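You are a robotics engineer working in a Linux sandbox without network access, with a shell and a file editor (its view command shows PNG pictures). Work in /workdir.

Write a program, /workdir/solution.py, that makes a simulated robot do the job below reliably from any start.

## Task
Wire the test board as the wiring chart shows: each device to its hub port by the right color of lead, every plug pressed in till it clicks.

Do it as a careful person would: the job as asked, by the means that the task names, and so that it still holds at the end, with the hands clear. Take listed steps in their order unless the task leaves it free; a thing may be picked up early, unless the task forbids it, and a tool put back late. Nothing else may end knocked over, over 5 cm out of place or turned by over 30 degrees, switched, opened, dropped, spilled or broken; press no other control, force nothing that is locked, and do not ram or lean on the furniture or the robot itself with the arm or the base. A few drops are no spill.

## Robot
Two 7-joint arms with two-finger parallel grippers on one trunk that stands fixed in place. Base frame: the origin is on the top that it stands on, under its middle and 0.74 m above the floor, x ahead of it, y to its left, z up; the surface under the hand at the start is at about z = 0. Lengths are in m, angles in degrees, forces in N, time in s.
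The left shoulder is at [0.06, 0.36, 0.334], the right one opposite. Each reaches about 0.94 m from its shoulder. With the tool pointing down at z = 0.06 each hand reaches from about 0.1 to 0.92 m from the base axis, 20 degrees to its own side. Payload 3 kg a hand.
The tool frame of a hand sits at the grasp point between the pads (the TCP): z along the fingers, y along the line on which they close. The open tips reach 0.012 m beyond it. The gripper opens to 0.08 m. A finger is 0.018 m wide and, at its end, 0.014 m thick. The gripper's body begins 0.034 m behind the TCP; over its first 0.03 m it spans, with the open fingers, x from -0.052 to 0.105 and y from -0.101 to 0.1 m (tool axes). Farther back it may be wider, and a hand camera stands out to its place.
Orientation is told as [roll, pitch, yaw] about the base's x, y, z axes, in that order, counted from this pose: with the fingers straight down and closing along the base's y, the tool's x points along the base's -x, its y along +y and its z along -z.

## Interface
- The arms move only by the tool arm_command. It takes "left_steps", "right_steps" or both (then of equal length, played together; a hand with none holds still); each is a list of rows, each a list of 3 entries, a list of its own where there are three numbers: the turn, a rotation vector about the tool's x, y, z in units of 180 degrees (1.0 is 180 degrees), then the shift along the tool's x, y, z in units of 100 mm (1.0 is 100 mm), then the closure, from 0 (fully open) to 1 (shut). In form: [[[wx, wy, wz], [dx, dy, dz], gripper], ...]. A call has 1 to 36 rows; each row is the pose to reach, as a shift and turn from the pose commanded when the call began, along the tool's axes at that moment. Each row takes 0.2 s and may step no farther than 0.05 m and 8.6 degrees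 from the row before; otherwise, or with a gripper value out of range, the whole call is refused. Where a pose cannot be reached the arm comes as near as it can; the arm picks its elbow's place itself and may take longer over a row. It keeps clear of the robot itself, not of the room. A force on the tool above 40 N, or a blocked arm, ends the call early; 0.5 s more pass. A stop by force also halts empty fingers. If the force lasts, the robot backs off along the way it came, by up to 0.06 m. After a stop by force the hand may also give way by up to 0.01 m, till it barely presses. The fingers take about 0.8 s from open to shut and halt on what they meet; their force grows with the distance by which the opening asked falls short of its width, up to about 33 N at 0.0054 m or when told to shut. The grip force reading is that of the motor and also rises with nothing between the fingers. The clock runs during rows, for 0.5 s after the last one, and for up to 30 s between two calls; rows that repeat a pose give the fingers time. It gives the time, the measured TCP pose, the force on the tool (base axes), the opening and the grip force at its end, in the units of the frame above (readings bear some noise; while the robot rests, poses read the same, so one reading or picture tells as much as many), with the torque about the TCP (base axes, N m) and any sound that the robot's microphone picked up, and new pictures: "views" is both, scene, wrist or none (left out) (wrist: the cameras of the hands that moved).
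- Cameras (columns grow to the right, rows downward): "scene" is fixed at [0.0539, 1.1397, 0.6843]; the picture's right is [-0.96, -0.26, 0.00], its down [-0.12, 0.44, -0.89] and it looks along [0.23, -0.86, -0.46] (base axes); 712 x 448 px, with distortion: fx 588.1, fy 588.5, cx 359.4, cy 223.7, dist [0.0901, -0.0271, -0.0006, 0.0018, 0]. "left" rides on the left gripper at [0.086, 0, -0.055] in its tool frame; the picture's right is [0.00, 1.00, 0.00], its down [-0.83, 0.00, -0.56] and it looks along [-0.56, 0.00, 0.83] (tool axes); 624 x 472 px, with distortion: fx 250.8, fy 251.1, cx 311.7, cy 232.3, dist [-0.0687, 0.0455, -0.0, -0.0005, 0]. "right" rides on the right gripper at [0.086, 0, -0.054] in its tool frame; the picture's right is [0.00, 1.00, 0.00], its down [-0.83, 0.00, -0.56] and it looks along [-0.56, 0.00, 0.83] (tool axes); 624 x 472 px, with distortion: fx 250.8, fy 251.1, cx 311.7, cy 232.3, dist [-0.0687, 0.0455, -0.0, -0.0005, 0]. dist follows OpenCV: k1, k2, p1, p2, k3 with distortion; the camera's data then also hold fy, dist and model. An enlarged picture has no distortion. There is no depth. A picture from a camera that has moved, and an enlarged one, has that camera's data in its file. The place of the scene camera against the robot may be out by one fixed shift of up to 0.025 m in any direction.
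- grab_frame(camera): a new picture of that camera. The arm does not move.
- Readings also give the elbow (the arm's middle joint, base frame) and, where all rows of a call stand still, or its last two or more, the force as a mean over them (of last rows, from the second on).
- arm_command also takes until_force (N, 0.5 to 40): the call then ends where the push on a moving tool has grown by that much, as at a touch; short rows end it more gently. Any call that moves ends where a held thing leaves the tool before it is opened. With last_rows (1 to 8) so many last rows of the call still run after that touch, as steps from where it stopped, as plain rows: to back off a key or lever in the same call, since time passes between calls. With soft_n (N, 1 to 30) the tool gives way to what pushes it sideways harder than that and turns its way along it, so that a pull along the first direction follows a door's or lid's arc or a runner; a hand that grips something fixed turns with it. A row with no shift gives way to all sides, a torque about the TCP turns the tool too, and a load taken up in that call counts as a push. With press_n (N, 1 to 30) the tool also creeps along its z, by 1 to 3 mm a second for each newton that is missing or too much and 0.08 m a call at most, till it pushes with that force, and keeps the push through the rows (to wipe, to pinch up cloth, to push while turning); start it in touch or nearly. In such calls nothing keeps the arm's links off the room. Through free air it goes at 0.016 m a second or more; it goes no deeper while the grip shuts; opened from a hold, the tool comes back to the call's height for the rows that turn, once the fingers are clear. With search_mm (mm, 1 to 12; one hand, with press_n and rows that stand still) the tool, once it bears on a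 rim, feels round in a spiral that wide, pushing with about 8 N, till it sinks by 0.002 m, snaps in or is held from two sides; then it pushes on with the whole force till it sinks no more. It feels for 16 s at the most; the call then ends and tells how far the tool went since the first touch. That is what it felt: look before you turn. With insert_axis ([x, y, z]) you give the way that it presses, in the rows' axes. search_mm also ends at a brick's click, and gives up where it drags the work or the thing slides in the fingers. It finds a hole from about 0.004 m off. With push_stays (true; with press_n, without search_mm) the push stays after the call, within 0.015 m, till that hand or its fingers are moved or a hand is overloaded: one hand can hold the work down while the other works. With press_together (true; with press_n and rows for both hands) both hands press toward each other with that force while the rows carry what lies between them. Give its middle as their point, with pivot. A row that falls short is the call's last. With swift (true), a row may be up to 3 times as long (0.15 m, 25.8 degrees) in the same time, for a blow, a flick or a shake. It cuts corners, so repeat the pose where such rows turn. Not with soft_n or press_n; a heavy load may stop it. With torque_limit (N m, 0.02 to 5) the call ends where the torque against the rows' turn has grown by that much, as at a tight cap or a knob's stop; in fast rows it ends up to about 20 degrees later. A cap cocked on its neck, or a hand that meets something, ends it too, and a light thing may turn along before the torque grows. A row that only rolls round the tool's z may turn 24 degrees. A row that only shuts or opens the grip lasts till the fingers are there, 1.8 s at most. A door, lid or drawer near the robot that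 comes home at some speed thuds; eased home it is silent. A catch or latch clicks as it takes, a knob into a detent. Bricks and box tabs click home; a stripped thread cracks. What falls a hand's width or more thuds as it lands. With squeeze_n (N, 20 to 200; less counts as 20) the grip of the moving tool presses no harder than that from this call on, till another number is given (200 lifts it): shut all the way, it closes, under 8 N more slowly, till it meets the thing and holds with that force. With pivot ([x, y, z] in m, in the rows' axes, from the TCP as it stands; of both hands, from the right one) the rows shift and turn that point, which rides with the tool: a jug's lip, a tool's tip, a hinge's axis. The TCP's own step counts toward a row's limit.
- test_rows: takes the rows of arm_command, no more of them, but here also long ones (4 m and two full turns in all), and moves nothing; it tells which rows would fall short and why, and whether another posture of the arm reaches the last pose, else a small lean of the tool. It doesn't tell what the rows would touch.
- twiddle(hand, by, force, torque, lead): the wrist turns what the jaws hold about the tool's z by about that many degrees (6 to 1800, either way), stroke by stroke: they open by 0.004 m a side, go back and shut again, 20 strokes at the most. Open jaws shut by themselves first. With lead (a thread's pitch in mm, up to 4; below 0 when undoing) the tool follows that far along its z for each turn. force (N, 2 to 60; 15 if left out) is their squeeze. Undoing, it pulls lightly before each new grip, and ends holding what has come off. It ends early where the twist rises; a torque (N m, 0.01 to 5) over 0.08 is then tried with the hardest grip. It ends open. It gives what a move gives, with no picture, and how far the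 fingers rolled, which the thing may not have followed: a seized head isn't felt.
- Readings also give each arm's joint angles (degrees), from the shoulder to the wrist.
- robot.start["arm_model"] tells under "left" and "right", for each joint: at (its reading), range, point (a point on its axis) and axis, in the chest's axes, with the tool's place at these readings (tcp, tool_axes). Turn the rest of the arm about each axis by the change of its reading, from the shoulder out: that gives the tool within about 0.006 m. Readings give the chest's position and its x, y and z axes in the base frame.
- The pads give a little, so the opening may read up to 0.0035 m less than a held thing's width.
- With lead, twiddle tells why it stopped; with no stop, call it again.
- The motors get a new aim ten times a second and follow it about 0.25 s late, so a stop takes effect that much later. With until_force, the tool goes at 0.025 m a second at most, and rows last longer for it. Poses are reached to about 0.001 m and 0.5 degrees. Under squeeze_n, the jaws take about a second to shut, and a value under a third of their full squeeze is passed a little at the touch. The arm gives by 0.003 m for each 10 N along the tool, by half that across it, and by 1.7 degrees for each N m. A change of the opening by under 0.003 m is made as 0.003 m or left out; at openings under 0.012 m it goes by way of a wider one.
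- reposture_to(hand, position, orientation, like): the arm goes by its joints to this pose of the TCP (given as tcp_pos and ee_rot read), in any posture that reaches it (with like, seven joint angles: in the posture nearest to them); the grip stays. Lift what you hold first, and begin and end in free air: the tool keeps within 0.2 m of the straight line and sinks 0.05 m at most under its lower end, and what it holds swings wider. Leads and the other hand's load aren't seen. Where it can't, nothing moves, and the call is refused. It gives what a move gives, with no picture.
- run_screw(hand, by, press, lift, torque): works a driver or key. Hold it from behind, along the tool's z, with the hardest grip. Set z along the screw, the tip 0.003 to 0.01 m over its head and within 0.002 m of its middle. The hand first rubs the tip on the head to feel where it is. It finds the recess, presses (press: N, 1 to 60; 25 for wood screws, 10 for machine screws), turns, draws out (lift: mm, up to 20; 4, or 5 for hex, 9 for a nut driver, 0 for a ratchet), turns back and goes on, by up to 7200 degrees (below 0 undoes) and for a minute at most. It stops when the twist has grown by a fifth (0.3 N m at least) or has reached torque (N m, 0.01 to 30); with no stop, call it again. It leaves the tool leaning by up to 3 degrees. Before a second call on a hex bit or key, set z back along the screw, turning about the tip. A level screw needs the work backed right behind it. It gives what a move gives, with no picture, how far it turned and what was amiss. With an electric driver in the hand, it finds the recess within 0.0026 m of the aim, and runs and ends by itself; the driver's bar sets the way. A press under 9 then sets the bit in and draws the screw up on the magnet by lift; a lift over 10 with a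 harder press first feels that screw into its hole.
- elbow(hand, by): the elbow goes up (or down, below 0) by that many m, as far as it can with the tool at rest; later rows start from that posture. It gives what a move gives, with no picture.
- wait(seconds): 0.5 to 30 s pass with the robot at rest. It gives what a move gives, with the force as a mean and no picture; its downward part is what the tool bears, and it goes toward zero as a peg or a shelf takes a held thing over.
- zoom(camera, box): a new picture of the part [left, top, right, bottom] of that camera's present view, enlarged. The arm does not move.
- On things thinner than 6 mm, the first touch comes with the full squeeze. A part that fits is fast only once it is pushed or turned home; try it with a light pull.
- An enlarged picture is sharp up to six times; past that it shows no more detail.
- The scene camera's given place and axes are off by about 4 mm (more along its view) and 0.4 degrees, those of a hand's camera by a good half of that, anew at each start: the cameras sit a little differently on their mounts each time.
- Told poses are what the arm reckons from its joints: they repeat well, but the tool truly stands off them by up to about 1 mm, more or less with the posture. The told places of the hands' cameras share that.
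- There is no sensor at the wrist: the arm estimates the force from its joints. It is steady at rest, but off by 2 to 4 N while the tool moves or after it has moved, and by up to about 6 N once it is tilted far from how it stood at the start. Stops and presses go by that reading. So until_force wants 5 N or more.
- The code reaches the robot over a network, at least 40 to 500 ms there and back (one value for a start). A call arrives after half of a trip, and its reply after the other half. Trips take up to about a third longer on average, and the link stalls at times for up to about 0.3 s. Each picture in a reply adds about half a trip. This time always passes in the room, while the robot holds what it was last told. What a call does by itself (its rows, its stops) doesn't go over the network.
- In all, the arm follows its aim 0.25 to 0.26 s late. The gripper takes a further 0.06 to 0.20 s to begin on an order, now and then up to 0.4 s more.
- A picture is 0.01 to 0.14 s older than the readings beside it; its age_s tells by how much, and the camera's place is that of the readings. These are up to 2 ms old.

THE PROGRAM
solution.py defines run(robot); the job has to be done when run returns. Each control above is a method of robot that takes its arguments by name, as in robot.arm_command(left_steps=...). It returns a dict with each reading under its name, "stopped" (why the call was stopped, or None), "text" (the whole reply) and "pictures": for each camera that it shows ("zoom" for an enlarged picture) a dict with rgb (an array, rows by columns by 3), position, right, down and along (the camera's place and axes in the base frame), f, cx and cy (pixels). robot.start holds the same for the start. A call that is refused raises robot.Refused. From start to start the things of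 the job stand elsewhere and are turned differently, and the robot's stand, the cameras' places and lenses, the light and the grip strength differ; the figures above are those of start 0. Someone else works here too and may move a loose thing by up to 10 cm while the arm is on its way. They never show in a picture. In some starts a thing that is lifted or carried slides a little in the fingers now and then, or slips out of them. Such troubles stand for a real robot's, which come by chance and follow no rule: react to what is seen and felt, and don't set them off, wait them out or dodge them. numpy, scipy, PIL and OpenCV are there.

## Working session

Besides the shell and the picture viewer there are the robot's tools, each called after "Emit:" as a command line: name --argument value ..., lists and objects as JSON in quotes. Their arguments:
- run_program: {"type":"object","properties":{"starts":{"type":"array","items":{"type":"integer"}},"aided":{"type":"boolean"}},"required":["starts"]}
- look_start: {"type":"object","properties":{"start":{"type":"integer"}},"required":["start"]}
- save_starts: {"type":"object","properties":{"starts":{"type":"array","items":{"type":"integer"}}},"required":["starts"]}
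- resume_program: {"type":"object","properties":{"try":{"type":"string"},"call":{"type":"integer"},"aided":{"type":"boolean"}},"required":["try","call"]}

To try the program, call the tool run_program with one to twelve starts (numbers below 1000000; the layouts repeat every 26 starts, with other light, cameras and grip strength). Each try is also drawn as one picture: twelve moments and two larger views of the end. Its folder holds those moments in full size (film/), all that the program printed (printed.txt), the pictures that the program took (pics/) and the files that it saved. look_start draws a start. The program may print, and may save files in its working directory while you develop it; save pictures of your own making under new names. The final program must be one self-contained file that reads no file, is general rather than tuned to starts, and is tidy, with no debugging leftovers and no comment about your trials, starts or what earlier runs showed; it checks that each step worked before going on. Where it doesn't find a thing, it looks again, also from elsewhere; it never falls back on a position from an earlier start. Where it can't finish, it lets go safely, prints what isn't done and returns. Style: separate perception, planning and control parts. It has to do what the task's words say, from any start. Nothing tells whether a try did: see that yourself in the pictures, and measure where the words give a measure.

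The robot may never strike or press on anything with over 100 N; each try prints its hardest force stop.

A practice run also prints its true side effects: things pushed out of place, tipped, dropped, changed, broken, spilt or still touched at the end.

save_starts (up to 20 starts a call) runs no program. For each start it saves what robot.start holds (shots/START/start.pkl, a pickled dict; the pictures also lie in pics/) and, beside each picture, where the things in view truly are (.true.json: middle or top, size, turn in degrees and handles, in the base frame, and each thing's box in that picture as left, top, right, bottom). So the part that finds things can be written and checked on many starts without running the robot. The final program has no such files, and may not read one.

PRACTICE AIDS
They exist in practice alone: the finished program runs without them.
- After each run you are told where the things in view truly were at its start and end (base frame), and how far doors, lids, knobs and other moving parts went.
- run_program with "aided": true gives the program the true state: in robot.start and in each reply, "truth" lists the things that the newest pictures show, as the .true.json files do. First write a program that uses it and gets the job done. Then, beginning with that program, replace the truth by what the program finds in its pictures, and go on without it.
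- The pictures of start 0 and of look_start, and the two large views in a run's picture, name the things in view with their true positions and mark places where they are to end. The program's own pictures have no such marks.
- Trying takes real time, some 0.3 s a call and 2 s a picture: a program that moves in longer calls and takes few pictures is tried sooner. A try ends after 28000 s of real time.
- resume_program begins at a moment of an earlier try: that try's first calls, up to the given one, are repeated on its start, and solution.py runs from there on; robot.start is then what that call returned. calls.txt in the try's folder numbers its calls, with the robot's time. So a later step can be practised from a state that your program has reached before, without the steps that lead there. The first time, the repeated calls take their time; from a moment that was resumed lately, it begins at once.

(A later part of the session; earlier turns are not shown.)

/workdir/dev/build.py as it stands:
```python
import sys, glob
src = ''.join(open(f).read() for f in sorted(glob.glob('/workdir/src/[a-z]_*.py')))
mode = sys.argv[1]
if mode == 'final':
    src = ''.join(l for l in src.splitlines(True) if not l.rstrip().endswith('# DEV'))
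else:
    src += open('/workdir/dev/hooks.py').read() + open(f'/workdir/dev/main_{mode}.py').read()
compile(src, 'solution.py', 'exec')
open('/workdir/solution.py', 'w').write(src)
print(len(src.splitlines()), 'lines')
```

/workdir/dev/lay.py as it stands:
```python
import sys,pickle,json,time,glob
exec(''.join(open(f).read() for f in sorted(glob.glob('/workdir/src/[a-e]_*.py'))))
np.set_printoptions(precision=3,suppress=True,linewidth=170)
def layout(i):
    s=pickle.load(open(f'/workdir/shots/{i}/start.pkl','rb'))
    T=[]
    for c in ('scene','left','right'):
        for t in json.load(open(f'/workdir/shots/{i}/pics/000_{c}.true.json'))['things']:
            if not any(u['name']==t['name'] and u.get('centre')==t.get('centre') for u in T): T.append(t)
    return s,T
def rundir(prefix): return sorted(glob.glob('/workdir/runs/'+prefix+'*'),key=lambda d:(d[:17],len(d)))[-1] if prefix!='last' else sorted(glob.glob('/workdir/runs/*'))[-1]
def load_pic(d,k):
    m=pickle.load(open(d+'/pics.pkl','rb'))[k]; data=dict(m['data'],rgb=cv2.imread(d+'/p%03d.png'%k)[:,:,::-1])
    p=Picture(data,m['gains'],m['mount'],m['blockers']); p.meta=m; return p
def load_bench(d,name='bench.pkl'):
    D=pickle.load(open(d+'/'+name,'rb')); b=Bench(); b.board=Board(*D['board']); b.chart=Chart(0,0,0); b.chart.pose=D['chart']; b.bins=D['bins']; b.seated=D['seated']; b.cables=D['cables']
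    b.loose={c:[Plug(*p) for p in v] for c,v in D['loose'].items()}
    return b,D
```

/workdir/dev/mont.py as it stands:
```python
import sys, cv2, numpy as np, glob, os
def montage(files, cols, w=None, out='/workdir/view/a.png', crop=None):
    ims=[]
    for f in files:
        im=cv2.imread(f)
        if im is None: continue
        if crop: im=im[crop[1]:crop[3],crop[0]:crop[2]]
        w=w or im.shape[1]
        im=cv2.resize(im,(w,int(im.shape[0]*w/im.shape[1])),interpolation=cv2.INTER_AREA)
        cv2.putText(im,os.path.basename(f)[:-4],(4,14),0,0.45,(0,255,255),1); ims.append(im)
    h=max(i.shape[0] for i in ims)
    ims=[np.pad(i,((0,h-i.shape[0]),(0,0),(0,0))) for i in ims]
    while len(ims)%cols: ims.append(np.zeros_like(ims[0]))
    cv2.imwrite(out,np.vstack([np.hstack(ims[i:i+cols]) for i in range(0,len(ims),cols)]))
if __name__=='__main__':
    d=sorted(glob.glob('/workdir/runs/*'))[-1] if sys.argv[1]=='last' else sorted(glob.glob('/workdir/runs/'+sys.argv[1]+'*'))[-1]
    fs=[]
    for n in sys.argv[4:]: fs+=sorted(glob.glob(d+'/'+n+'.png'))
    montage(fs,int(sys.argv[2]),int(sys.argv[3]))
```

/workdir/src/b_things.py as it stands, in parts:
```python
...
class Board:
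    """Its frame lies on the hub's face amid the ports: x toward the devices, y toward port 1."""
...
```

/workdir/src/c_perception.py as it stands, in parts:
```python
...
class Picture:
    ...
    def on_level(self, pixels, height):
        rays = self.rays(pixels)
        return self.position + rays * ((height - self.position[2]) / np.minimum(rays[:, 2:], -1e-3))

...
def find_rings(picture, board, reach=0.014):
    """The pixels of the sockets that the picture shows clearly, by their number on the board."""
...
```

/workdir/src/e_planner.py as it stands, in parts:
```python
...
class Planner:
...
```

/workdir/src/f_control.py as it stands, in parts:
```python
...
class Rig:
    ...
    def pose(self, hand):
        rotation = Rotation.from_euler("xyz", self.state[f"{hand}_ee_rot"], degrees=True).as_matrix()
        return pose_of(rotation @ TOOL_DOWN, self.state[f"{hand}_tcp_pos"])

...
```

```bash
cd /workdir; cut -c1-200 runs/027_start8/log.txt; python3 dev/mont.py 027 3 520 p000 p001 p002 p003 p006 p007
```

```text
STEP call 0 t125 green {'left': (array([ 1.4,  0.7, 36.2]), array([-0.04, -0.  ,  1.  ]))} {}
1 t127 arm r [0.2977, 0.0123, 0.54] [55, -42, 1, 142, 10, 40, -14] F [1.9, -0.3, 1.0] gap 0.0738   
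2 t130 rep r [0.3409, -0.4199, 0.5616] [-14, -53, 0, 131, 2, 90, -32] F [2.2, 1.4, 3.1] gap 0.0738   
3 t132 rep r [0.2725, -0.5888, 0.5698] [-45, -40, -1, 120, -1, 100, -44] F [1.5, 0.5, 1.9] gap 0.0738   
4 t134 rep l [0.3071, -0.1276, 0.4653] [56, -1, 5, 100, 7, 84, 15] F [-2.3, 0.4, -2.4] gap 0.0143   
5 t135 rep l [0.304, -0.1571, 0.4616] [58, 3, 7, 95, 0, 84, 5] F [-1.8, 1.2, -2.8] gap 0.0143   
6 t138 rep r [0.3358, -0.3603, 0.3087] [-24, -13, -2, 144, 32, 106, -126] F [1.2, 1.2, 3.6] gap 0.0738   
7 t140 rep r [0.3636, -0.2576, 0.189] [-13, 20, 0, 140, 49, 104, -165] F [1.5, -0.4, 2.8] gap 0.0738   
8 t141 arm r [0.3468, -0.2284, 0.1902] [-11, 17, 2, 144, 52, 101, -165] F [-0.1, -0.6, 1.1] gap 0.0738   
    pic 0 right call 11
    pic 1 left call 11
    hanging green m0.82 tip [ 7.7 18.9 13.1] axis [0.991 0.065 0.116] err [-2.   1.4  1.1] tilt 5/7.6
    pic 2 right call 13
    pic 3 left call 13
    hanging green m0.83 tip [8.7 6.3 9.5] axis [0.992 0.028 0.124] err [-2.   0.9  1.1] tilt 3/7.3
    pic 4 right call 15
    pic 5 left call 15
    hanging green m0.82 tip [ 9.1 10.7  9.7] axis [0.992 0.047 0.114] err [-1.5  0.3  0.7] tilt 3/7.1
16 t163 arm r [0.3099, -0.1878, 0.1916] [-8, 13, 5, 151, 58, 98, -166] F [1.5, -0.1, 1.5] gap 0.0738   
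17 t165 arm r [0.31, -0.1878, 0.1915] [-8, 13, 5, 151, 58, 98, -166] F [1.3, 0.1, 1.4] gap 0.0139   
    pic 6 right call 19
    held right green m0.82 tip [ 9.  -0.1 -0.7] axis [0.999 0.012 0.04 ] err [-0.7  1.9  2. ] tilt 3/2.4
20 t168 rep l [0.2741, -0.1056, 0.3934] [64, -7, 1, 117, 0, 72, 5] F [0.0, -0.3, -0.7] gap 0.0143   
21 t169 rep l [0.261, -0.0835, 0.3077] [63, -8, 2, 131, 0, 59, 5] F [-1.9, 1.0, -1.4] gap 0.0143   
22 t170 rep l [0.2608, -0.0831, 0.2221] [62, -1, 3, 137, 0, 46, 6] F [-2.9, 2.0, -2.8] gap 0.0143   
23 t171 rep l [0.2614, -0.0837, 0.12] [62, 12, 4, 139, -2, 31, 6] F [-0.4, 1.9, -2.2] gap 0.0143   
24 t172 arm l [0.2591, -0.0827, 0.0916] [64, 16, 1, 139, -1, 27, 6] F [-2.3, 1.1, -0.3] gap 0.0143   
    pic 7 left call 26
    held left green m0.96 tip [ 1.4  0.1 35.4] axis [-0.015  0.     1.   ] err [-0.8  0.3 -0.1] tilt 1/1.1
    cable 0 None
27 t175 arm l [0.2601, -0.0824, 0.0738] [64, 19, 1, 139, -1, 24, 6] F [-1.7, 3.6, -1.5] gap 0.0143   
28 t176 arm l [0.2605, -0.082, 0.0679] [64, 20, 2, 139, -1, 23, 6] F [-4.9, 3.5, 3.4] gap 0.0143 {'until_force': 6} stopped in row 4 (left hand): the force on the tool changed  stopped in row 4 (left 
    touch 0.0091
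29 t193 arm l [0.2581, -0.0793, 0.0615] [64, 20, 2, 140, -3, 20, 7] F [5.5, -3.4, 4.8] gap 0.0139 {'press_n': 15, 'search_mm': 5}  the left tool went since the first touch: [-0.0023, 0.0031, -0.0046]
    searched 0.0027 [-0.0021  0.003   0.0027]
30 t195 arm l [0.2584, -0.0795, 0.0579] [64, 21, 2, 140, -3, 20, 7] F [6.1, 1.4, 17.2] gap 0.0139   heard: snap
    pressed -0.0009 [6.1, 1.4, 17.2] snap
31 t196 arm l [0.2585, -0.0797, 0.0585] [64, 21, 2, 139, -3, 20, 7] F [-0.6, 0.9, 1.8] gap 0.0242   
32 t198 arm l [0.2551, -0.0788, 0.1486] [62, 7, 4, 140, -1, 34, 6] F [-1.1, 1.8, -1.0] gap 0.0242   
```

View /workdir/view/a.png

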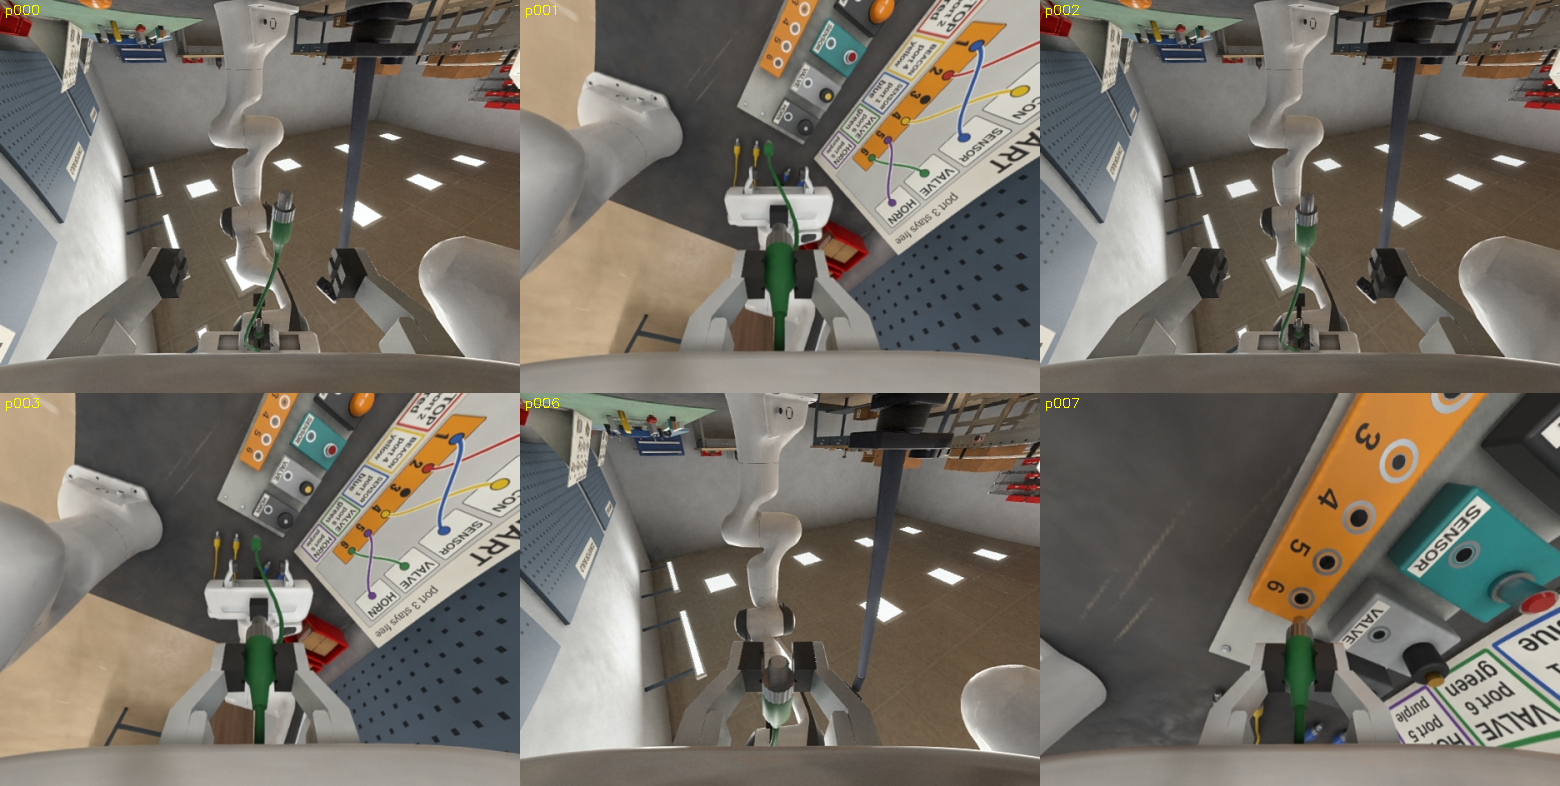

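```bash
cd /workdir; cat > /tmp/ring.py <<'E'
exec(open('/workdir/dev/lay.py').read())
import re
for d in sys.argv[1:]:
    b,D=load_bench(d); P=Planner(D['start'],b); L=open(d+'/log.txt').read().split('\n')
    for i,l in enumerate(L):
        if 'heard: snap' in l and ' arm ' in l:
            h='right' if ' arm r ' in l else 'left'
            j=max(k for k in range(i) if L[k].strip().startswith('pic ')); k=int(L[j].split()[1])
            tip=np.array([float(x) for x in re.findall(r'tip \[([^\]]*)\]',L[j+1])[0].split()])/1000
            after=next(x for x in L[i+1:] if ' arm ' in x); tcp=np.array(eval(re.findall(r'\[[^\]]*\]',after)[0]))
            p=load_pic(d,k); pose=p.meta['pose']; board=Board(*D['boards'][h])
            final=tcp+pose[:3,:3]@tip; hole=int(np.argmin(np.linalg.norm(board.holes-final,axis=1)))
            rings=find_rings(p,board,0.006)
            offs={n:(p.on_level(px,board.holes[n][2])[0]-board.holes[n])[:2]*1000 for n,px in rings.items()}
            R=pose[:2,:2]
            t=min([t for t in p.meta['truth'] if t['name'].endswith(' plug')],key=lambda t:np.linalg.norm(t['centre']-pose[:3,3])) if p.meta['truth'] else None
            print(d[-10:],h,hole,'final-model',((final-board.holes[hole])[:2]*1000@R).round(1),'ring',(offs[hole]@R).round(1) if hole in offs else None,'all',(np.median(list(offs.values()),0)@R).round(1) if offs else None,len(offs),'tip',tip*1000, re.findall(r'err \[[^\]]*\]',L[j+1]), 'z %.4f'%final[2])
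E
python3 /tmp/ring.py runs/027_start8 runs/026_start1 runs/026_start9 runs/025_start8 runs/024_start8
```

```text
027_start8 left 5 final-model [ 3.8 -0.1] ring [0.1 0.3] all [-0.   0.3] 6 tip [ 1.4  0.1 35.4] ['err [-0.8  0.3 -0.1]'] z 0.0232
026_start1 right 0 final-model [-2.3  0.1] ring [-0.4  0.4] all [-0.2  0.1] 6 tip [-0.4  1.  35.3] ['err [-1.4 -1.   0.2]'] z 0.0233
026_start1 right 8 final-model [3.  0.6] ring [0.4 0.5] all [0.4 0.5] 8 tip [ 0.   0.5 35.3] ['err [ 0.2 -1.3 -0. ]'] z 0.0233
026_start9 right 0 final-model [1.6 0.5] ring [-0.5  0.4] all [-0.4  0.2] 5 tip [ 0.4 -0.2 35.7] ['err [-0.3 -0.8  0.9]'] z 0.0239
026_start9 right 8 final-model [3.4 0.5] ring [-0.   0.3] all [0.  0.3] 7 tip [ 2.2  0.4 36.5] ['err [ 0.7 -1.9 -0. ]'] z 0.0234
025_start8 right 8 final-model [ 2.3 -0.2] ring [-0.1 -0. ] all [-0.   0.1] 8 tip [ 1.2 -0.  36.8] ['err [ 0.4 -0.4  0.4]'] z 0.0230
024_start8 right 0 final-model [1.3 0.1] ring [0.1 0.9] all [0.2 0.5] 6 tip [ 1.1  0.8 36. ] ['err [-0.8 -0.1  0.4]'] z 0.0235
```

```bash
cd /workdir; python3 dev/build.py full
cat > dev/summ.py <<'E'
import sys,glob,re
for d in sorted(glob.glob('/workdir/runs/'+sys.argv[1]+'*'),key=lambda d:int(d.split('start')[-1])):
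    out=[]; last=''
    for l in open(d+'/log.txt'):
        if l.startswith('STEP'):
            w=l.split(); last='%s@%s'%(w[4],w[2])
        if l.strip().startswith('fetch'): m=re.search(r"\['([^\[]*)\[[^\]]*\] (\d)",l); out.append('|'+(m.group(1).strip()+('*' if m.group(2)=='1' else '') if m else 'none'))
        if 'SETBACK' in l: out.append('!!(%s %s)'%(last,l.split('SETBACK')[1].strip()[:70]))
        if l.strip().startswith('sweep'): out.append('SW' if 'None' not in l else 'noSW')
        if 'heard: snap' in l: out.append('ok')
        if re.search(r'heard: (?!snap)',l): out.append('['+l.split('heard:')[1][:25].strip()+']')
    print(d.split('/')[-1],' '.join(out))
E
```

```text
1917 lines
```

Emit:
run_program --starts '[0,1,2,3,4,5,6,7,8,9,10,11]' --aided true

```text
start 0: the program ran to its end; ended at 1075 s after 595 calls; force stops 1, the hardest at 40 N; side effects: none; picture: runs/028_start0/film.png
truly, at the start (base frame, m): red lead middle [0.308, 0.374, 0.005]; red plug middle [0.339, 0.278, 0.007], turned 33.0 degrees; red plug middle [0.381, 0.306, 0.007], turned 31.0 degrees; yellow lead middle [0.288, -0.389, 0.004]; yellow plug middle [0.219, -0.316, 0.008], turned 29.0 degrees; yellow plug middle [0.263, -0.292, 0.008], turned -151.0 degrees; blue lead middle [0.385, -0.355, 0.004]; blue plug middle [0.366, -0.257, 0.008], turned 176.0 degrees; blue plug middle [0.416, -0.26, 0.008], turned -3.0 degrees; green lead middle [0.283, 0.393, 0.004]; green plug middle [0.238, 0.305, 0.008], turned 168.0 degrees; green plug middle [0.286, 0.293, 0.008], turned -9.0 degrees; purple lead middle [0.455, 0.373, 0.004]; purple plug middle [0.43, 0.276, 0.008], turned 0.0 degrees; purple plug middle [0.48, 0.276, 0.008], turned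 180.0 degrees; wiring chart middle [0.625, 0.061, 0.133], turned -96.0 degrees
truly, at the end (base frame, m): red lead middle [0.29, 0.112, 0.074]; red plug middle [0.332, 0.16, 0.05], turned -148.0 degrees; red plug middle [0.26, 0.048, 0.05], turned 70.0 degrees; yellow lead middle [0.258, -0.07, 0.079]; yellow plug middle [0.207, -0.138, 0.008], turned 178.0 degrees; yellow plug middle [0.26, -0.016, 0.05], turned -108.0 degrees; blue lead middle [0.298, 0.043, 0.062]; blue plug middle [0.332, 0.0, 0.05], turned -69.0 degrees; blue plug middle [0.261, 0.079, 0.05], turned -124.0 degrees; green lead middle [0.304, -0.073, 0.063]; green plug middle [0.332, -0.08, 0.05], turned -161.0 degrees; green plug middle [0.26, -0.08, 0.05], turned -56.0 degrees; purple lead middle [0.289, -0.117, 0.075]; purple plug middle [0.26, -0.049, 0.05], turned -73.0 degrees; purple plug middle [0.332, -0.16, 0.05], turned 121.0 degrees; wiring chart middle [0.625, 0.061, 0.133], turned -96.0 degrees
Setback: the right hand fell short of its aim: None
Setback: the yellow plug has slid in the left hand
Setback: no plug can be picked up
Setback: no plug can be picked up
Setback: no plug can be picked up
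Setback: no plug can be picked up
Setback: no plug can be picked up
Setback: no plug can be picked up
Setback: no plug can be picked up
Not done: no plug can be picked up
calls 595 pics 126 cpu 150 seated 9

start 1: the program ran to its end; ended at 1102 s after 628 calls; force stops 0; side effects: none; picture: runs/028_start1/film.png
truly, at the start (base frame, m): red lead middle [0.352, 0.412, 0.004]; red plug middle [0.344, 0.312, 0.008], turned -171.0 degrees; red plug middle [0.393, 0.321, 0.008], turned -171.0 degrees; yellow lead middle [0.306, -0.359, 0.004]; yellow plug middle [0.278, -0.263, 0.008], turned 2.0 degrees; yellow plug middle [0.327, -0.261, 0.008], turned -178.0 degrees; blue lead middle [0.483, -0.372, 0.004]; blue plug middle [0.419, -0.296, 0.008], turned -156.0 degrees; blue plug middle [0.464, -0.274, 0.008], turned 26.0 degrees; green lead middle [0.263, 0.338, 0.004]; green plug middle [0.225, 0.246, 0.008], turned -37.0 degrees; purple lead middle [0.44, 0.397, 0.004]; purple plug middle [0.457, 0.298, 0.008], turned 24.0 degrees; purple plug middle [0.502, 0.319, 0.008], turned -156.0 degrees; wiring chart middle [0.653, 0.041, 0.133], turned -87.0 degrees; parts carton middle [0.687, 0.55, 0.032], turned -85.0 degrees
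truly, at the end (base frame, m): red lead middle [0.28, 0.139, 0.066]; red plug middle [0.259, 0.049, 0.05], turned 58.0 degrees; red plug middle [0.333, 0.159, 0.051], turned 29.0 degrees; yellow lead middle [0.281, 0.044, 0.076]; yellow plug middle [0.261, -0.015, 0.05], turned -114.0 degrees; yellow plug middle [0.331, 0.079, 0.05], turned 37.0 degrees; blue lead middle [0.293, 0.039, 0.071]; blue plug middle [0.332, -0.001, 0.05], turned -42.0 degrees; blue plug middle [0.26, 0.08, 0.05], turned -125.0 degrees; green lead middle [0.263, 0.338, 0.004]; green plug middle [0.185, 0.276, 0.008], turned 143.0 degrees; green plug middle [0.225, 0.246, 0.008], turned -37.0 degrees; purple lead middle [0.286, -0.112, 0.057]; purple plug middle [0.26, -0.048, 0.05], turned -75.0 degrees; purple plug middle [0.333, -0.161, 0.05], turned 134.0 degrees
Setback: the right hand fell short of its aim: None
Setback: the right hand fell short of its aim: None
Setback: the right hand fell short of its aim: None
Setback: the right hand fell short of its aim: None
Setback: the right hand fell short of its aim: None
Setback: the right hand fell short of its aim: None
Setback: the right hand fell short of its aim: None
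Setback: the right hand fell short of its aim: None
Setback: the right hand fell short of its aim: None
Not done: the right hand fell short of its aim: None
calls 620 pics 125 cpu 177 seated 8

start 2: the program ran to its end; ended at 1370 s after 729 calls; force stops 0; side effects: none; picture: runs/028_start2/film.png
truly, at the start (base frame, m): red lead middle [0.299, 0.374, 0.004]; red plug middle [0.332, 0.276, 0.008], turned -147.0 degrees; red plug middle [0.37, 0.31, 0.008], turned -152.0 degrees; yellow lead middle [0.255, -0.354, 0.004]; yellow plug middle [0.219, -0.262, 0.008], turned 7.0 degrees; yellow plug middle [0.268, -0.255, 0.008], turned -173.0 degrees; blue lead middle [0.464, -0.342, 0.004]; blue plug middle [0.395, -0.269, 0.008], turned -152.0 degrees; blue plug middle [0.439, -0.245, 0.008], turned 29.0 degrees; green lead middle [0.252, 0.38, 0.005]; green plug middle [0.203, 0.295, 0.007], turned -16.0 degrees; green plug middle [0.241, 0.28, 0.007], turned -17.0 degrees; purple lead middle [0.454, 0.348, 0.004]; purple plug middle [0.421, 0.253, 0.008], turned -4.0 degrees; purple plug middle [0.471, 0.25, 0.008], turned 176.0 degrees; wiring chart middle [0.606, 0.024, 0.133], turned -92.0 degrees
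truly, at the end (base frame, m): red lead middle [0.298, 0.095, 0.078]; red plug middle [0.261, 0.049, 0.05], turned 53.0 degrees; red plug middle [0.332, 0.16, 0.05], turned 22.0 degrees; yellow lead middle [0.32, 0.035, 0.075]; yellow plug middle [0.333, 0.08, 0.051], turned 30.0 degrees; yellow plug middle [0.26, -0.016, 0.05], turned -109.0 degrees; blue lead middle [0.313, 0.065, 0.067]; blue plug middle [0.26, 0.08, 0.05], turned -134.0 degrees; blue plug middle [0.332, 0.0, 0.05], turned -41.0 degrees; green lead middle [0.303, -0.07, 0.071]; green plug middle [0.332, -0.08, 0.05], turned -161.0 degrees; green plug middle [0.261, -0.08, 0.051], turned -44.0 degrees; purple lead middle [0.288, -0.112, 0.056]; purple plug middle [0.26, -0.049, 0.05], turned -65.0 degrees; purple plug middle [0.333, -0.16, 0.05], turned 137.0 degrees
Setback: the right hand fell short of its aim: None
Setback: the right hand fell short of its aim: None
Setback: the right hand missed the green plug
Setback: the right hand fell short of its aim: stopped in row 6 (right hand): the force on the tool changed by as much as was asked; the commanded pose now lies on the row's line, as far along as the tool got
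Setback: the green lead cannot be passed on
Setback: the green lead cannot be passed on
Setback: the green lead cannot be passed on
calls 726 pics 161 cpu 204 seated 10

start 3: the program ran to its end; ended at 1039 s after 587 calls; force stops 2, the hardest at 40 N; side effects: none; picture: runs/028_start3/film.png
truly, at the start (base frame, m): red lead middle [0.478, 0.196, 0.005]; red plug middle [0.446, 0.104, 0.008], turned -11.0 degrees; red plug middle [0.495, 0.095, 0.008], turned 169.0 degrees; yellow lead middle [0.274, -0.477, 0.004]; yellow plug middle [0.215, -0.397, 0.008], turned 22.0 degrees; yellow plug middle [0.262, -0.378, 0.008], turned -159.0 degrees; blue lead middle [0.463, -0.451, 0.004]; blue plug middle [0.392, -0.38, 0.008], turned -151.0 degrees; blue plug middle [0.436, -0.354, 0.008], turned 31.0 degrees; green lead middle [0.149, 0.145, 0.004]; green plug middle [0.138, 0.046, 0.008], turned -172.0 degrees; green plug middle [0.187, 0.053, 0.008], turned 8.0 degrees; purple lead middle [0.433, 0.283, 0.004]; purple plug middle [0.409, 0.186, 0.008], turned 1.0 degrees; purple plug middle [0.46, 0.187, 0.008], turned -179.0 degrees; wiring chart middle [0.591, -0.218, 0.133], turned -84.0 degrees
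truly, at the end (base frame, m): red lead middle [0.296, -0.008, 0.074]; red plug middle [0.332, 0.059, 0.05], turned -109.0 degrees; red plug middle [0.26, -0.052, 0.05], turned -68.0 degrees; yellow lead middle [0.274, -0.477, 0.004]; yellow plug middle [0.215, -0.397, 0.008], turned 22.0 degrees; yellow plug middle [0.262, -0.378, 0.008], turned -159.0 degrees; blue lead middle [0.279, -0.093, 0.06]; blue plug middle [0.259, -0.021, 0.05], turned 153.0 degrees; blue plug middle [0.332, -0.1, 0.05], turned 140.0 degrees; green lead middle [0.31, -0.165, 0.074]; green plug middle [0.333, -0.18, 0.05], turned 164.0 degrees; green plug middle [0.26, -0.18, 0.05], turned -87.0 degrees; purple lead middle [0.288, -0.212, 0.063]; purple plug middle [0.26, -0.148, 0.05], turned -64.0 degrees; purple plug middle [0.333, -0.261, 0.051], turned 135.0 degrees; wiring chart middle [0.591, -0.218, 0.133], turned -84.0 degrees
Setback: the left hand fell short of its aim: None
Setback: the left hand fell short of its aim: None
Setback: the left arm did not get through: None
Setback: the left arm did not get through: None
Setback: the left arm did not get through: None
Setback: the left hand fell short of its aim: None
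Setback: the yellow plug is not where the right hand can pick it up
Not done: the yellow plug is not where the right hand can pick it up
calls 580 pics 110 cpu 135 seated 8

start 4: the program ran to its end; ended at 1335 s after 665 calls; force stops 0; side effects: none; picture: runs/028_start4/film.png
truly, at the start (base frame, m): red lead middle [0.35, 0.421, 0.004]; red plug middle [0.327, 0.323, 0.008], turned -180.0 degrees; red plug middle [0.377, 0.324, 0.008], turned -179.0 degrees; yellow lead middle [0.21, -0.332, 0.004]; yellow plug middle [0.22, -0.233, 0.008], turned -20.0 degrees; yellow plug middle [0.267, -0.251, 0.008], turned 159.0 degrees; blue lead middle [0.339, -0.335, 0.004]; blue plug middle [0.353, -0.236, 0.008], turned 156.0 degrees; blue plug middle [0.399, -0.255, 0.008], turned -22.0 degrees; green lead middle [0.215, 0.46, 0.004]; green plug middle [0.188, 0.364, 0.008], turned 178.0 degrees; green plug middle [0.237, 0.363, 0.008], turned -1.0 degrees; purple lead middle [0.389, 0.499, 0.005]; purple plug middle [0.362, 0.402, 0.007], turned 178.0 degrees; purple plug middle [0.411, 0.401, 0.007], turned 178.0 degrees; wiring chart middle [0.612, 0.104, 0.133], turned -89.0 degrees
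truly, at the end (base frame, m): red lead middle [0.282, 0.164, 0.083]; red plug middle [0.333, 0.211, 0.05], turned 167.0 degrees; red plug middle [0.26, 0.098, 0.05], turned 61.0 degrees; yellow lead middle [0.328, 0.079, 0.08]; yellow plug middle [0.333, 0.131, 0.05], turned 1.0 degrees; yellow plug middle [0.26, 0.034, 0.05], turned -123.0 degrees; blue lead middle [0.296, 0.081, 0.064]; blue plug middle [0.332, 0.05, 0.05], turned -58.0 degrees; blue plug middle [0.26, 0.13, 0.05], turned -150.0 degrees; green lead middle [0.215, 0.46, 0.004]; green plug middle [0.188, 0.364, 0.008], turned 178.0 degrees; green plug middle [0.237, 0.363, 0.008], turned -1.0 degrees; purple lead middle [0.311, -0.063, 0.07]; purple plug middle [0.332, -0.11, 0.05], turned 156.0 degrees; purple plug middle [0.26, 0.002, 0.05], turned -46.0 degrees; wiring chart middle [0.612, 0.104, 0.133], turned -89.0 degrees
Setback: the right hand fell short of its aim: None
Setback: the right hand fell short of its aim: None
Setback: the right hand fell short of its aim: None
Setback: the right hand fell short of its aim: None
Setback: the right hand fell short of its aim: None
Setback: the right hand fell short of its aim: None
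Setback: the right hand fell short of its aim: None
Setback: the right hand fell short of its aim: None
Setback: the right hand fell short of its aim: None
Not done: the right hand fell short of its aim: None
calls 649 pics 129 cpu 170 seated 8

start 5: the program ran to its end; ended at 975 s after 452 calls; force stops 6, the hardest at 43 N; side effects: none; picture: runs/028_start5/film.png
truly, at the start (base frame, m): red lead middle [0.377, 0.368, 0.004]; red plug middle [0.321, 0.285, 0.008], turned 160.0 degrees; red plug middle [0.367, 0.268, 0.008], turned -16.0 degrees; yellow lead middle [0.283, -0.4, 0.004]; yellow plug middle [0.277, -0.3, 0.008], turned -11.0 degrees; yellow plug middle [0.326, -0.31, 0.008], turned 169.0 degrees; blue lead middle [0.454, -0.404, 0.004]; blue plug middle [0.389, -0.328, 0.008], turned -155.0 degrees; blue plug middle [0.434, -0.306, 0.008], turned 27.0 degrees; green lead middle [0.209, 0.395, 0.004]; green plug middle [0.168, 0.305, 0.008], turned 170.0 degrees; green plug middle [0.217, 0.296, 0.008], turned -10.0 degrees; purple lead middle [0.409, 0.341, 0.005]; purple plug middle [0.433, 0.243, 0.007], turned 29.0 degrees; purple plug middle [0.476, 0.268, 0.007], turned 27.0 degrees; wiring chart middle [0.644, 0.071, 0.133], turned -88.0 degrees
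truly, at the end (base frame, m): red lead middle [0.377, 0.368, 0.004]; red plug middle [0.321, 0.285, 0.008], turned 160.0 degrees; red plug middle [0.367, 0.268, 0.008], turned -16.0 degrees; yellow lead middle [0.189, 0.047, 0.054]; yellow plug middle [0.155, 0.066, 0.008], turned -153.0 degrees; yellow plug middle [0.26, -0.016, 0.05], turned -92.0 degrees; blue lead middle [0.286, 0.042, 0.076]; blue plug middle [0.331, 0.0, 0.05], turned -59.0 degrees; blue plug middle [0.26, 0.08, 0.05], turned -125.0 degrees; green lead middle [0.209, 0.395, 0.004]; green plug middle [0.168, 0.305, 0.008], turned 170.0 degrees; green plug middle [0.217, 0.296, 0.008], turned -10.0 degrees; purple lead middle [0.409, 0.341, 0.005]; purple plug middle [0.433, 0.243, 0.007], turned 29.0 degrees; purple plug middle [0.476, 0.268, 0.007], turned 27.0 degrees
Setback: the right hand fell short of its aim: None
Setback: the yellow plug does not click in
Setback: the yellow plug does not click in
Setback: the yellow plug is not where the right hand can pick it up
Setback: the yellow plug is not where the right hand can pick it up
Setback: the yellow plug is not where the right hand can pick it up
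Setback: the yellow plug is not where the right hand can pick it up
Setback: the right hand fell short of its aim: None
Setback: the yellow plug is not where the right hand can pick it up
Setback: the yellow plug is not where the left hand can pick it up
Not done: the yellow plug is not where the left hand can pick it up
calls 452 pics 84 cpu 212 seated 3

start 6: the program ran to its end; ended at 1049 s after 570 calls; force stops 0; side effects: none; picture: runs/028_start6/film.png
truly, at the start (base frame, m): red lead middle [0.345, 0.416, 0.004]; red plug middle [0.333, 0.317, 0.008], turned -173.0 degrees; red plug middle [0.383, 0.323, 0.008], turned -173.0 degrees; yellow lead middle [0.254, -0.417, 0.004]; yellow plug middle [0.24, -0.318, 0.008], turned -7.0 degrees; yellow plug middle [0.29, -0.324, 0.008], turned 173.0 degrees; blue lead middle [0.51, -0.381, 0.004]; blue plug middle [0.431, -0.319, 0.008], turned -144.0 degrees; blue plug middle [0.471, -0.288, 0.008], turned 38.0 degrees; green plug middle [0.255, 0.261, 0.008], turned 10.0 degrees; purple lead middle [0.575, 0.365, 0.004]; purple plug middle [0.516, 0.284, 0.008], turned -22.0 degrees; purple plug middle [0.562, 0.266, 0.008], turned 158.0 degrees; wiring chart middle [0.633, -0.04, 0.133], turned -85.0 degrees; parts carton middle [0.687, 0.55, 0.032], turned -85.0 degrees; parts bin middle [0.675, 0.55, 0.038], turned -87.0 degrees
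truly, at the end (base frame, m): red lead middle [0.28, 0.14, 0.073]; red plug middle [0.26, 0.048, 0.05], turned 63.0 degrees; red plug middle [0.332, 0.16, 0.05], turned 16.0 degrees; yellow lead middle [0.313, 0.037, 0.074]; yellow plug middle [0.333, 0.08, 0.05], turned 29.0 degrees; yellow plug middle [0.261, -0.016, 0.05], turned -104.0 degrees; blue lead middle [0.314, 0.071, 0.082]; blue plug middle [0.26, 0.081, 0.05], turned -126.0 degrees; blue plug middle [0.332, 0.0, 0.05], turned -33.0 degrees; green lead middle [0.301, -0.074, 0.062]; green plug middle [0.331, -0.08, 0.05], turned -164.0 degrees; green plug middle [0.26, -0.08, 0.05], turned -53.0 degrees; purple lead middle [0.291, -0.118, 0.074]; purple plug middle [0.26, -0.049, 0.05], turned -77.0 degrees; purple plug middle [0.333, -0.161, 0.05], turned 109.0 degrees
calls 568 pics 124 cpu 146 seated 10

start 7: the program ran to its end; ended at 1688 s after 832 calls; force stops 0; side effects: none; picture: runs/028_start7/film.png
truly, at the start (base frame, m): red lead middle [0.392, 0.405, 0.006]; red plug middle [0.323, 0.328, 0.007], turned -30.0 degrees; red plug middle [0.367, 0.312, 0.007], turned -30.0 degrees; yellow lead middle [0.195, -0.363, 0.004]; yellow plug middle [0.169, -0.267, 0.008], turned 1.0 degrees; yellow plug middle [0.219, -0.266, 0.008], turned -179.0 degrees; blue lead middle [0.387, -0.413, 0.004]; blue plug middle [0.388, -0.313, 0.008], turned 164.0 degrees; blue plug middle [0.436, -0.325, 0.008], turned -14.0 degrees; green lead middle [0.26, 0.411, 0.004]; green plug middle [0.229, 0.316, 0.008], turned 176.0 degrees; green plug middle [0.279, 0.313, 0.008], turned -3.0 degrees; purple lead middle [0.404, 0.382, 0.007]; purple plug middle [0.412, 0.293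, 0.008], turned 15.0 degrees; purple plug middle [0.441, 0.29, 0.007], turned 29.0 degrees; wiring chart middle [0.632, 0.121, 0.133], turned -84.0 degrees
truly, at the end (base frame, m): red lead middle [0.287, 0.117, 0.073]; red plug middle [0.331, 0.16, 0.05], turned -139.0 degrees; red plug middle [0.26, 0.049, 0.05], turned 73.0 degrees; yellow lead middle [0.323, 0.03, 0.093]; yellow plug middle [0.26, -0.015, 0.05], turned -135.0 degrees; yellow plug middle [0.332, 0.08, 0.05], turned -95.0 degrees; blue lead middle [0.313, 0.072, 0.08]; blue plug middle [0.26, 0.081, 0.05], turned -115.0 degrees; blue plug middle [0.332, 0.0, 0.05], turned -47.0 degrees; green lead middle [0.303, -0.074, 0.059]; green plug middle [0.332, -0.08, 0.05], turned -164.0 degrees; green plug middle [0.26, -0.081, 0.051], turned -60.0 degrees; purple lead middle [0.306, -0.112, 0.067]; purple plug middle [0.333, -0.16, 0.051], turned -76.0 degrees; purple plug middle [0.26, -0.047, 0.05], turned 121.0 degrees
Setback: the right hand fell short of its aim: None
Setback: the left hand cannot catch the hanging yellow plug
Setback: the left hand cannot catch the hanging yellow plug
Setback: the yellow plug has slid in the left hand
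Setback: the yellow plug could not be made out well enough
calls 829 pics 217 cpu 218 seated 10

start 8: the program ran to its end; ended at 1035 s after 578 calls; force stops 0; side effects: none; picture: runs/028_start8/film.png
truly, at the start (base frame, m): red lead middle [0.362, 0.384, 0.004]; red plug middle [0.347, 0.285, 0.008], turned -175.0 degrees; red plug middle [0.397, 0.29, 0.008], turned 6.0 degrees; yellow lead middle [0.322, -0.376, 0.004]; yellow plug middle [0.262, -0.296, 0.008], turned 22.0 degrees; yellow plug middle [0.309, -0.277, 0.008], turned -158.0 degrees; blue lead middle [0.446, -0.399, 0.004]; blue plug middle [0.413, -0.304, 0.008], turned -176.0 degrees; blue plug middle [0.463, -0.3, 0.008], turned 5.0 degrees; green lead middle [0.264, 0.354, 0.004]; green plug middle [0.253, 0.255, 0.008], turned -172.0 degrees; green plug middle [0.303, 0.262, 0.008], turned 8.0 degrees; purple lead middle [0.432, 0.373, 0.004]; purple plug middle [0.451, 0.274, 0.008], turned 26.0 degrees; purple plug middle [0.496, 0.296, 0.008], turned -154.0 degrees; wiring chart middle [0.557, -0.017, 0.133], turned -92.0 degrees
truly, at the end (base frame, m): red lead middle [0.292, 0.114, 0.071]; red plug middle [0.332, 0.16, 0.05], turned -107.0 degrees; red plug middle [0.26, 0.049, 0.05], turned 58.0 degrees; yellow lead middle [0.313, 0.034, 0.073]; yellow plug middle [0.333, 0.081, 0.05], turned 25.0 degrees; yellow plug middle [0.26, -0.016, 0.05], turned -120.0 degrees; blue lead middle [0.31, 0.073, 0.08]; blue plug middle [0.26, 0.081, 0.05], turned -116.0 degrees; blue plug middle [0.332, 0.0, 0.05], turned -34.0 degrees; green lead middle [0.29, -0.11, 0.068]; green plug middle [0.26, -0.079, 0.05], turned -44.0 degrees; green plug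 middle [0.332, -0.08, 0.05], turned 176.0 degrees; purple lead middle [0.291, -0.114, 0.064]; purple plug middle [0.26, -0.049, 0.05], turned -62.0 degrees; purple plug middle [0.332, -0.16, 0.05], turned 105.0 degrees
calls 576 pics 116 cpu 143 seated 10

start 9: the program ran to its end; ended at 1094 s after 562 calls; force stops 0; side effects: none; picture: runs/028_start9/film.png
truly, at the start (base frame, m): red lead middle [0.375, 0.364, 0.004]; red plug middle [0.339, 0.271, 0.008], turned 173.0 degrees; red plug middle [0.389, 0.265, 0.008], turned 173.0 degrees; yellow lead middle [0.261, -0.382, 0.004]; yellow plug middle [0.196, -0.306, 0.008], turned 26.0 degrees; yellow plug middle [0.241, -0.284, 0.008], turned -154.0 degrees; blue lead middle [0.488, -0.39, 0.004]; blue plug middle [0.427, -0.312, 0.008], turned -157.0 degrees; blue plug middle [0.472, -0.291, 0.008], turned 24.0 degrees; green lead middle [0.237, 0.326, 0.004]; green plug middle [0.159, 0.263, 0.008], turned 143.0 degrees; green plug middle [0.199, 0.233, 0.008], turned -36.0 degrees; purple lead middle [0.443, 0.347, 0.004]; purple plug middle [0.429, 0.248, 0.008], turned 7.0 degrees; purple plug middle [0.479, 0.254, 0.008], turned -174.0 degrees; wiring chart middle [0.628, 0.096, 0.133], turned -95.0 degrees
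truly, at the end (base frame, m): red lead middle [0.285, 0.114, 0.08]; red plug middle [0.332, 0.16, 0.05], turned -124.0 degrees; red plug middle [0.26, 0.048, 0.05], turned 75.0 degrees; yellow lead middle [0.261, -0.382, 0.004]; yellow plug middle [0.196, -0.306, 0.008], turned 26.0 degrees; yellow plug middle [0.241, -0.284, 0.008], turned -154.0 degrees; blue lead middle [0.314, 0.07, 0.08]; blue plug middle [0.26, 0.081, 0.05], turned -122.0 degrees; blue plug middle [0.332, 0.0, 0.05], turned -39.0 degrees; green lead middle [0.237, 0.326, 0.004]; green plug middle [0.159, 0.263, 0.008], turned 143.0 degrees; green plug middle [0.199, 0.233, 0.008], turned -36.0 degrees; purple lead middle [0.287, -0.116, 0.073]; purple plug middle [0.26, -0.049, 0.05], turned -58.0 degrees; purple plug middle [0.333, -0.161, 0.05], turned 138.0 degrees
Setback: the right hand fell short of its aim: None
Setback: the left hand fell short of its aim: None
Setback: the right hand fell short of its aim: None
Setback: the right hand fell short of its aim: None
Setback: the left hand fell short of its aim: None
Setback: the right hand fell short of its aim: None
Setback: the right hand fell short of its aim: None
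Setback: the left hand fell short of its aim: None
Setback: the right hand fell short of its aim: None
Setback: the right hand fell short of its aim: None
Setback: the left hand fell short of its aim: None
Setback: the left hand fell short of its aim: None
Not done: the left hand fell short of its aim: None
calls 558 pics 113 cpu 209 seated 6

start 10: the program ran to its end; ended at 1455 s after 769 calls; force stops 0; side effects: none; picture: runs/028_start10/film.png
truly, at the start (base frame, m): red lead middle [0.368, 0.408, 0.005]; red plug middle [0.336, 0.311, 0.008], turned 179.0 degrees; red plug middle [0.385, 0.311, 0.008], turned 0.0 degrees; yellow lead middle [0.239, -0.41, 0.004]; yellow plug middle [0.264, -0.314, 0.008], turned -29.0 degrees; yellow plug middle [0.307, -0.338, 0.008], turned 151.0 degrees; blue lead middle [0.415, -0.379, 0.004]; blue plug middle [0.422, -0.279, 0.008], turned 160.0 degrees; blue plug middle [0.47, -0.295, 0.008], turned -18.0 degrees; green lead middle [0.21, 0.371, 0.004]; green plug middle [0.156, 0.287, 0.008], turned 162.0 degrees; green plug middle [0.204, 0.272, 0.008], turned -18.0 degrees; purple lead middle [0.434, 0.373, 0.007]; purple plug middle [0.441, 0.274, 0.007], turned 17.0 degrees; purple plug middle [0.488, 0.288, 0.007], turned 19.0 degrees; wiring chart middle [0.592, 0.017, 0.133], turned -93.0 degrees
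truly, at the end (base frame, m): red lead middle [0.29, 0.112, 0.07]; red plug middle [0.26, 0.048, 0.05], turned -146.0 degrees; red plug middle [0.333, 0.16, 0.05], turned 31.0 degrees; yellow lead middle [0.317, 0.054, 0.082]; yellow plug middle [0.333, 0.081, 0.05], turned 25.0 degrees; yellow plug middle [0.26, -0.016, 0.05], turned -108.0 degrees; blue lead middle [0.309, 0.071, 0.071]; blue plug middle [0.26, 0.08, 0.05], turned -117.0 degrees; blue plug middle [0.332, 0.0, 0.05], turned -48.0 degrees; green lead middle [0.21, 0.371, 0.004]; green plug middle [0.156, 0.287, 0.008], turned 162.0 degrees; green plug middle [0.204, 0.272, 0.008], turned -18.0 degrees; purple lead middle [0.285, -0.117, 0.076]; purple plug middle [0.261, -0.049, 0.05], turned -74.0 degrees; purple plug middle [0.333, -0.161, 0.05], turned 135.0 degrees
Setback: the right hand fell short of its aim: None
Setback: the right hand fell short of its aim: None
Setback: the right hand fell short of its aim: None
Setback: the red lead cannot be passed on
Setback: the red lead cannot be passed on
Setback: the red lead cannot be passed on
Setback: the red lead cannot be passed on
Setback: the red lead cannot be passed on
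Setback: the red lead cannot be passed on
Setback: the right hand fell short of its aim: None
Setback: the right hand fell short of its aim: None
Setback: the right arm did not get through: None
Setback: the right hand fell short of its aim: None
Setback: the right hand fell short of its aim: None
Setback: the right hand fell short of its aim: None
Setback: the right hand fell short of its aim: None
Setback: the right hand fell short of its aim: None
Setback: the right hand fell short of its aim: None
Setback: the right hand fell short of its aim: None
Not done: the right hand fell short of its aim: None
calls 768 pics 148 cpu 232 seated 8

start 11: the program ran to its end; ended at 1316 s after 681 calls; force stops 0; side effects: none; picture: runs/028_start11/film.png
truly, at the start (base frame, m): red lead middle [0.346, 0.251, 0.004]; red plug middle [0.334, 0.152, 0.008], turned -173.0 degrees; red plug middle [0.383, 0.158, 0.008], turned -173.0 degrees; yellow lead middle [0.231, -0.447, 0.004]; yellow plug middle [0.219, -0.348, 0.008], turned -7.0 degrees; yellow plug middle [0.269, -0.355, 0.008], turned 173.0 degrees; blue lead middle [0.345, -0.445, 0.004]; blue plug middle [0.318, -0.349, 0.008], turned 180.0 degrees; blue plug middle [0.369, -0.348, 0.008], turned 1.0 degrees; green lead middle [0.182, 0.22, 0.004]; green plug middle [0.12, 0.142, 0.008], turned 156.0 degrees; green plug middle [0.166, 0.121, 0.008], turned -24.0 degrees; purple lead middle [0.512, 0.272, 0.004]; purple plug middle [0.491, 0.174, 0.008], turned 2.0 degrees; purple plug middle [0.541, 0.176, 0.008], turned -178.0 degrees; parts carton middle [0.687, -0.53, 0.032], turned -90.0 degrees
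truly, at the end (base frame, m): red lead middle [0.317, -0.017, 0.087]; red plug middle [0.26, -0.053, 0.05], turned -57.0 degrees; red plug middle [0.332, 0.06, 0.05], turned -137.0 degrees; yellow lead middle [0.276, -0.073, 0.125]; yellow plug middle [0.333, -0.02, 0.05], turned 0.0 degrees; yellow plug middle [0.26, -0.117, 0.05], turned 92.0 degrees; blue lead middle [0.289, -0.064, 0.076]; blue plug middle [0.332, -0.1, 0.05], turned -59.0 degrees; blue plug middle [0.26, -0.02, 0.05], turned -117.0 degrees; green lead middle [0.299, -0.161, 0.066]; green plug middle [0.332, -0.18, 0.05], turned 166.0 degrees; green plug middle [0.26, -0.18, 0.05], turned -73.0 degrees; purple lead middle [0.28, -0.217, 0.091]; purple plug middle [0.26, -0.149, 0.05], turned -62.0 degrees; purple plug middle [0.332, -0.26, 0.05], turned 130.0 degrees
Setback: the hanging yellow plug is not to be seen
Setback: the hanging yellow plug is not to be seen
Setback: the hanging yellow plug is not to be seen
Setback: the left hand fell short of its aim: stopped in row 9 (left hand): the force on the tool changed by as much as was asked; the commanded pose now lies on the row's line, as far along as the tool got
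calls 680 pics 182 cpu 178 seated 10
```

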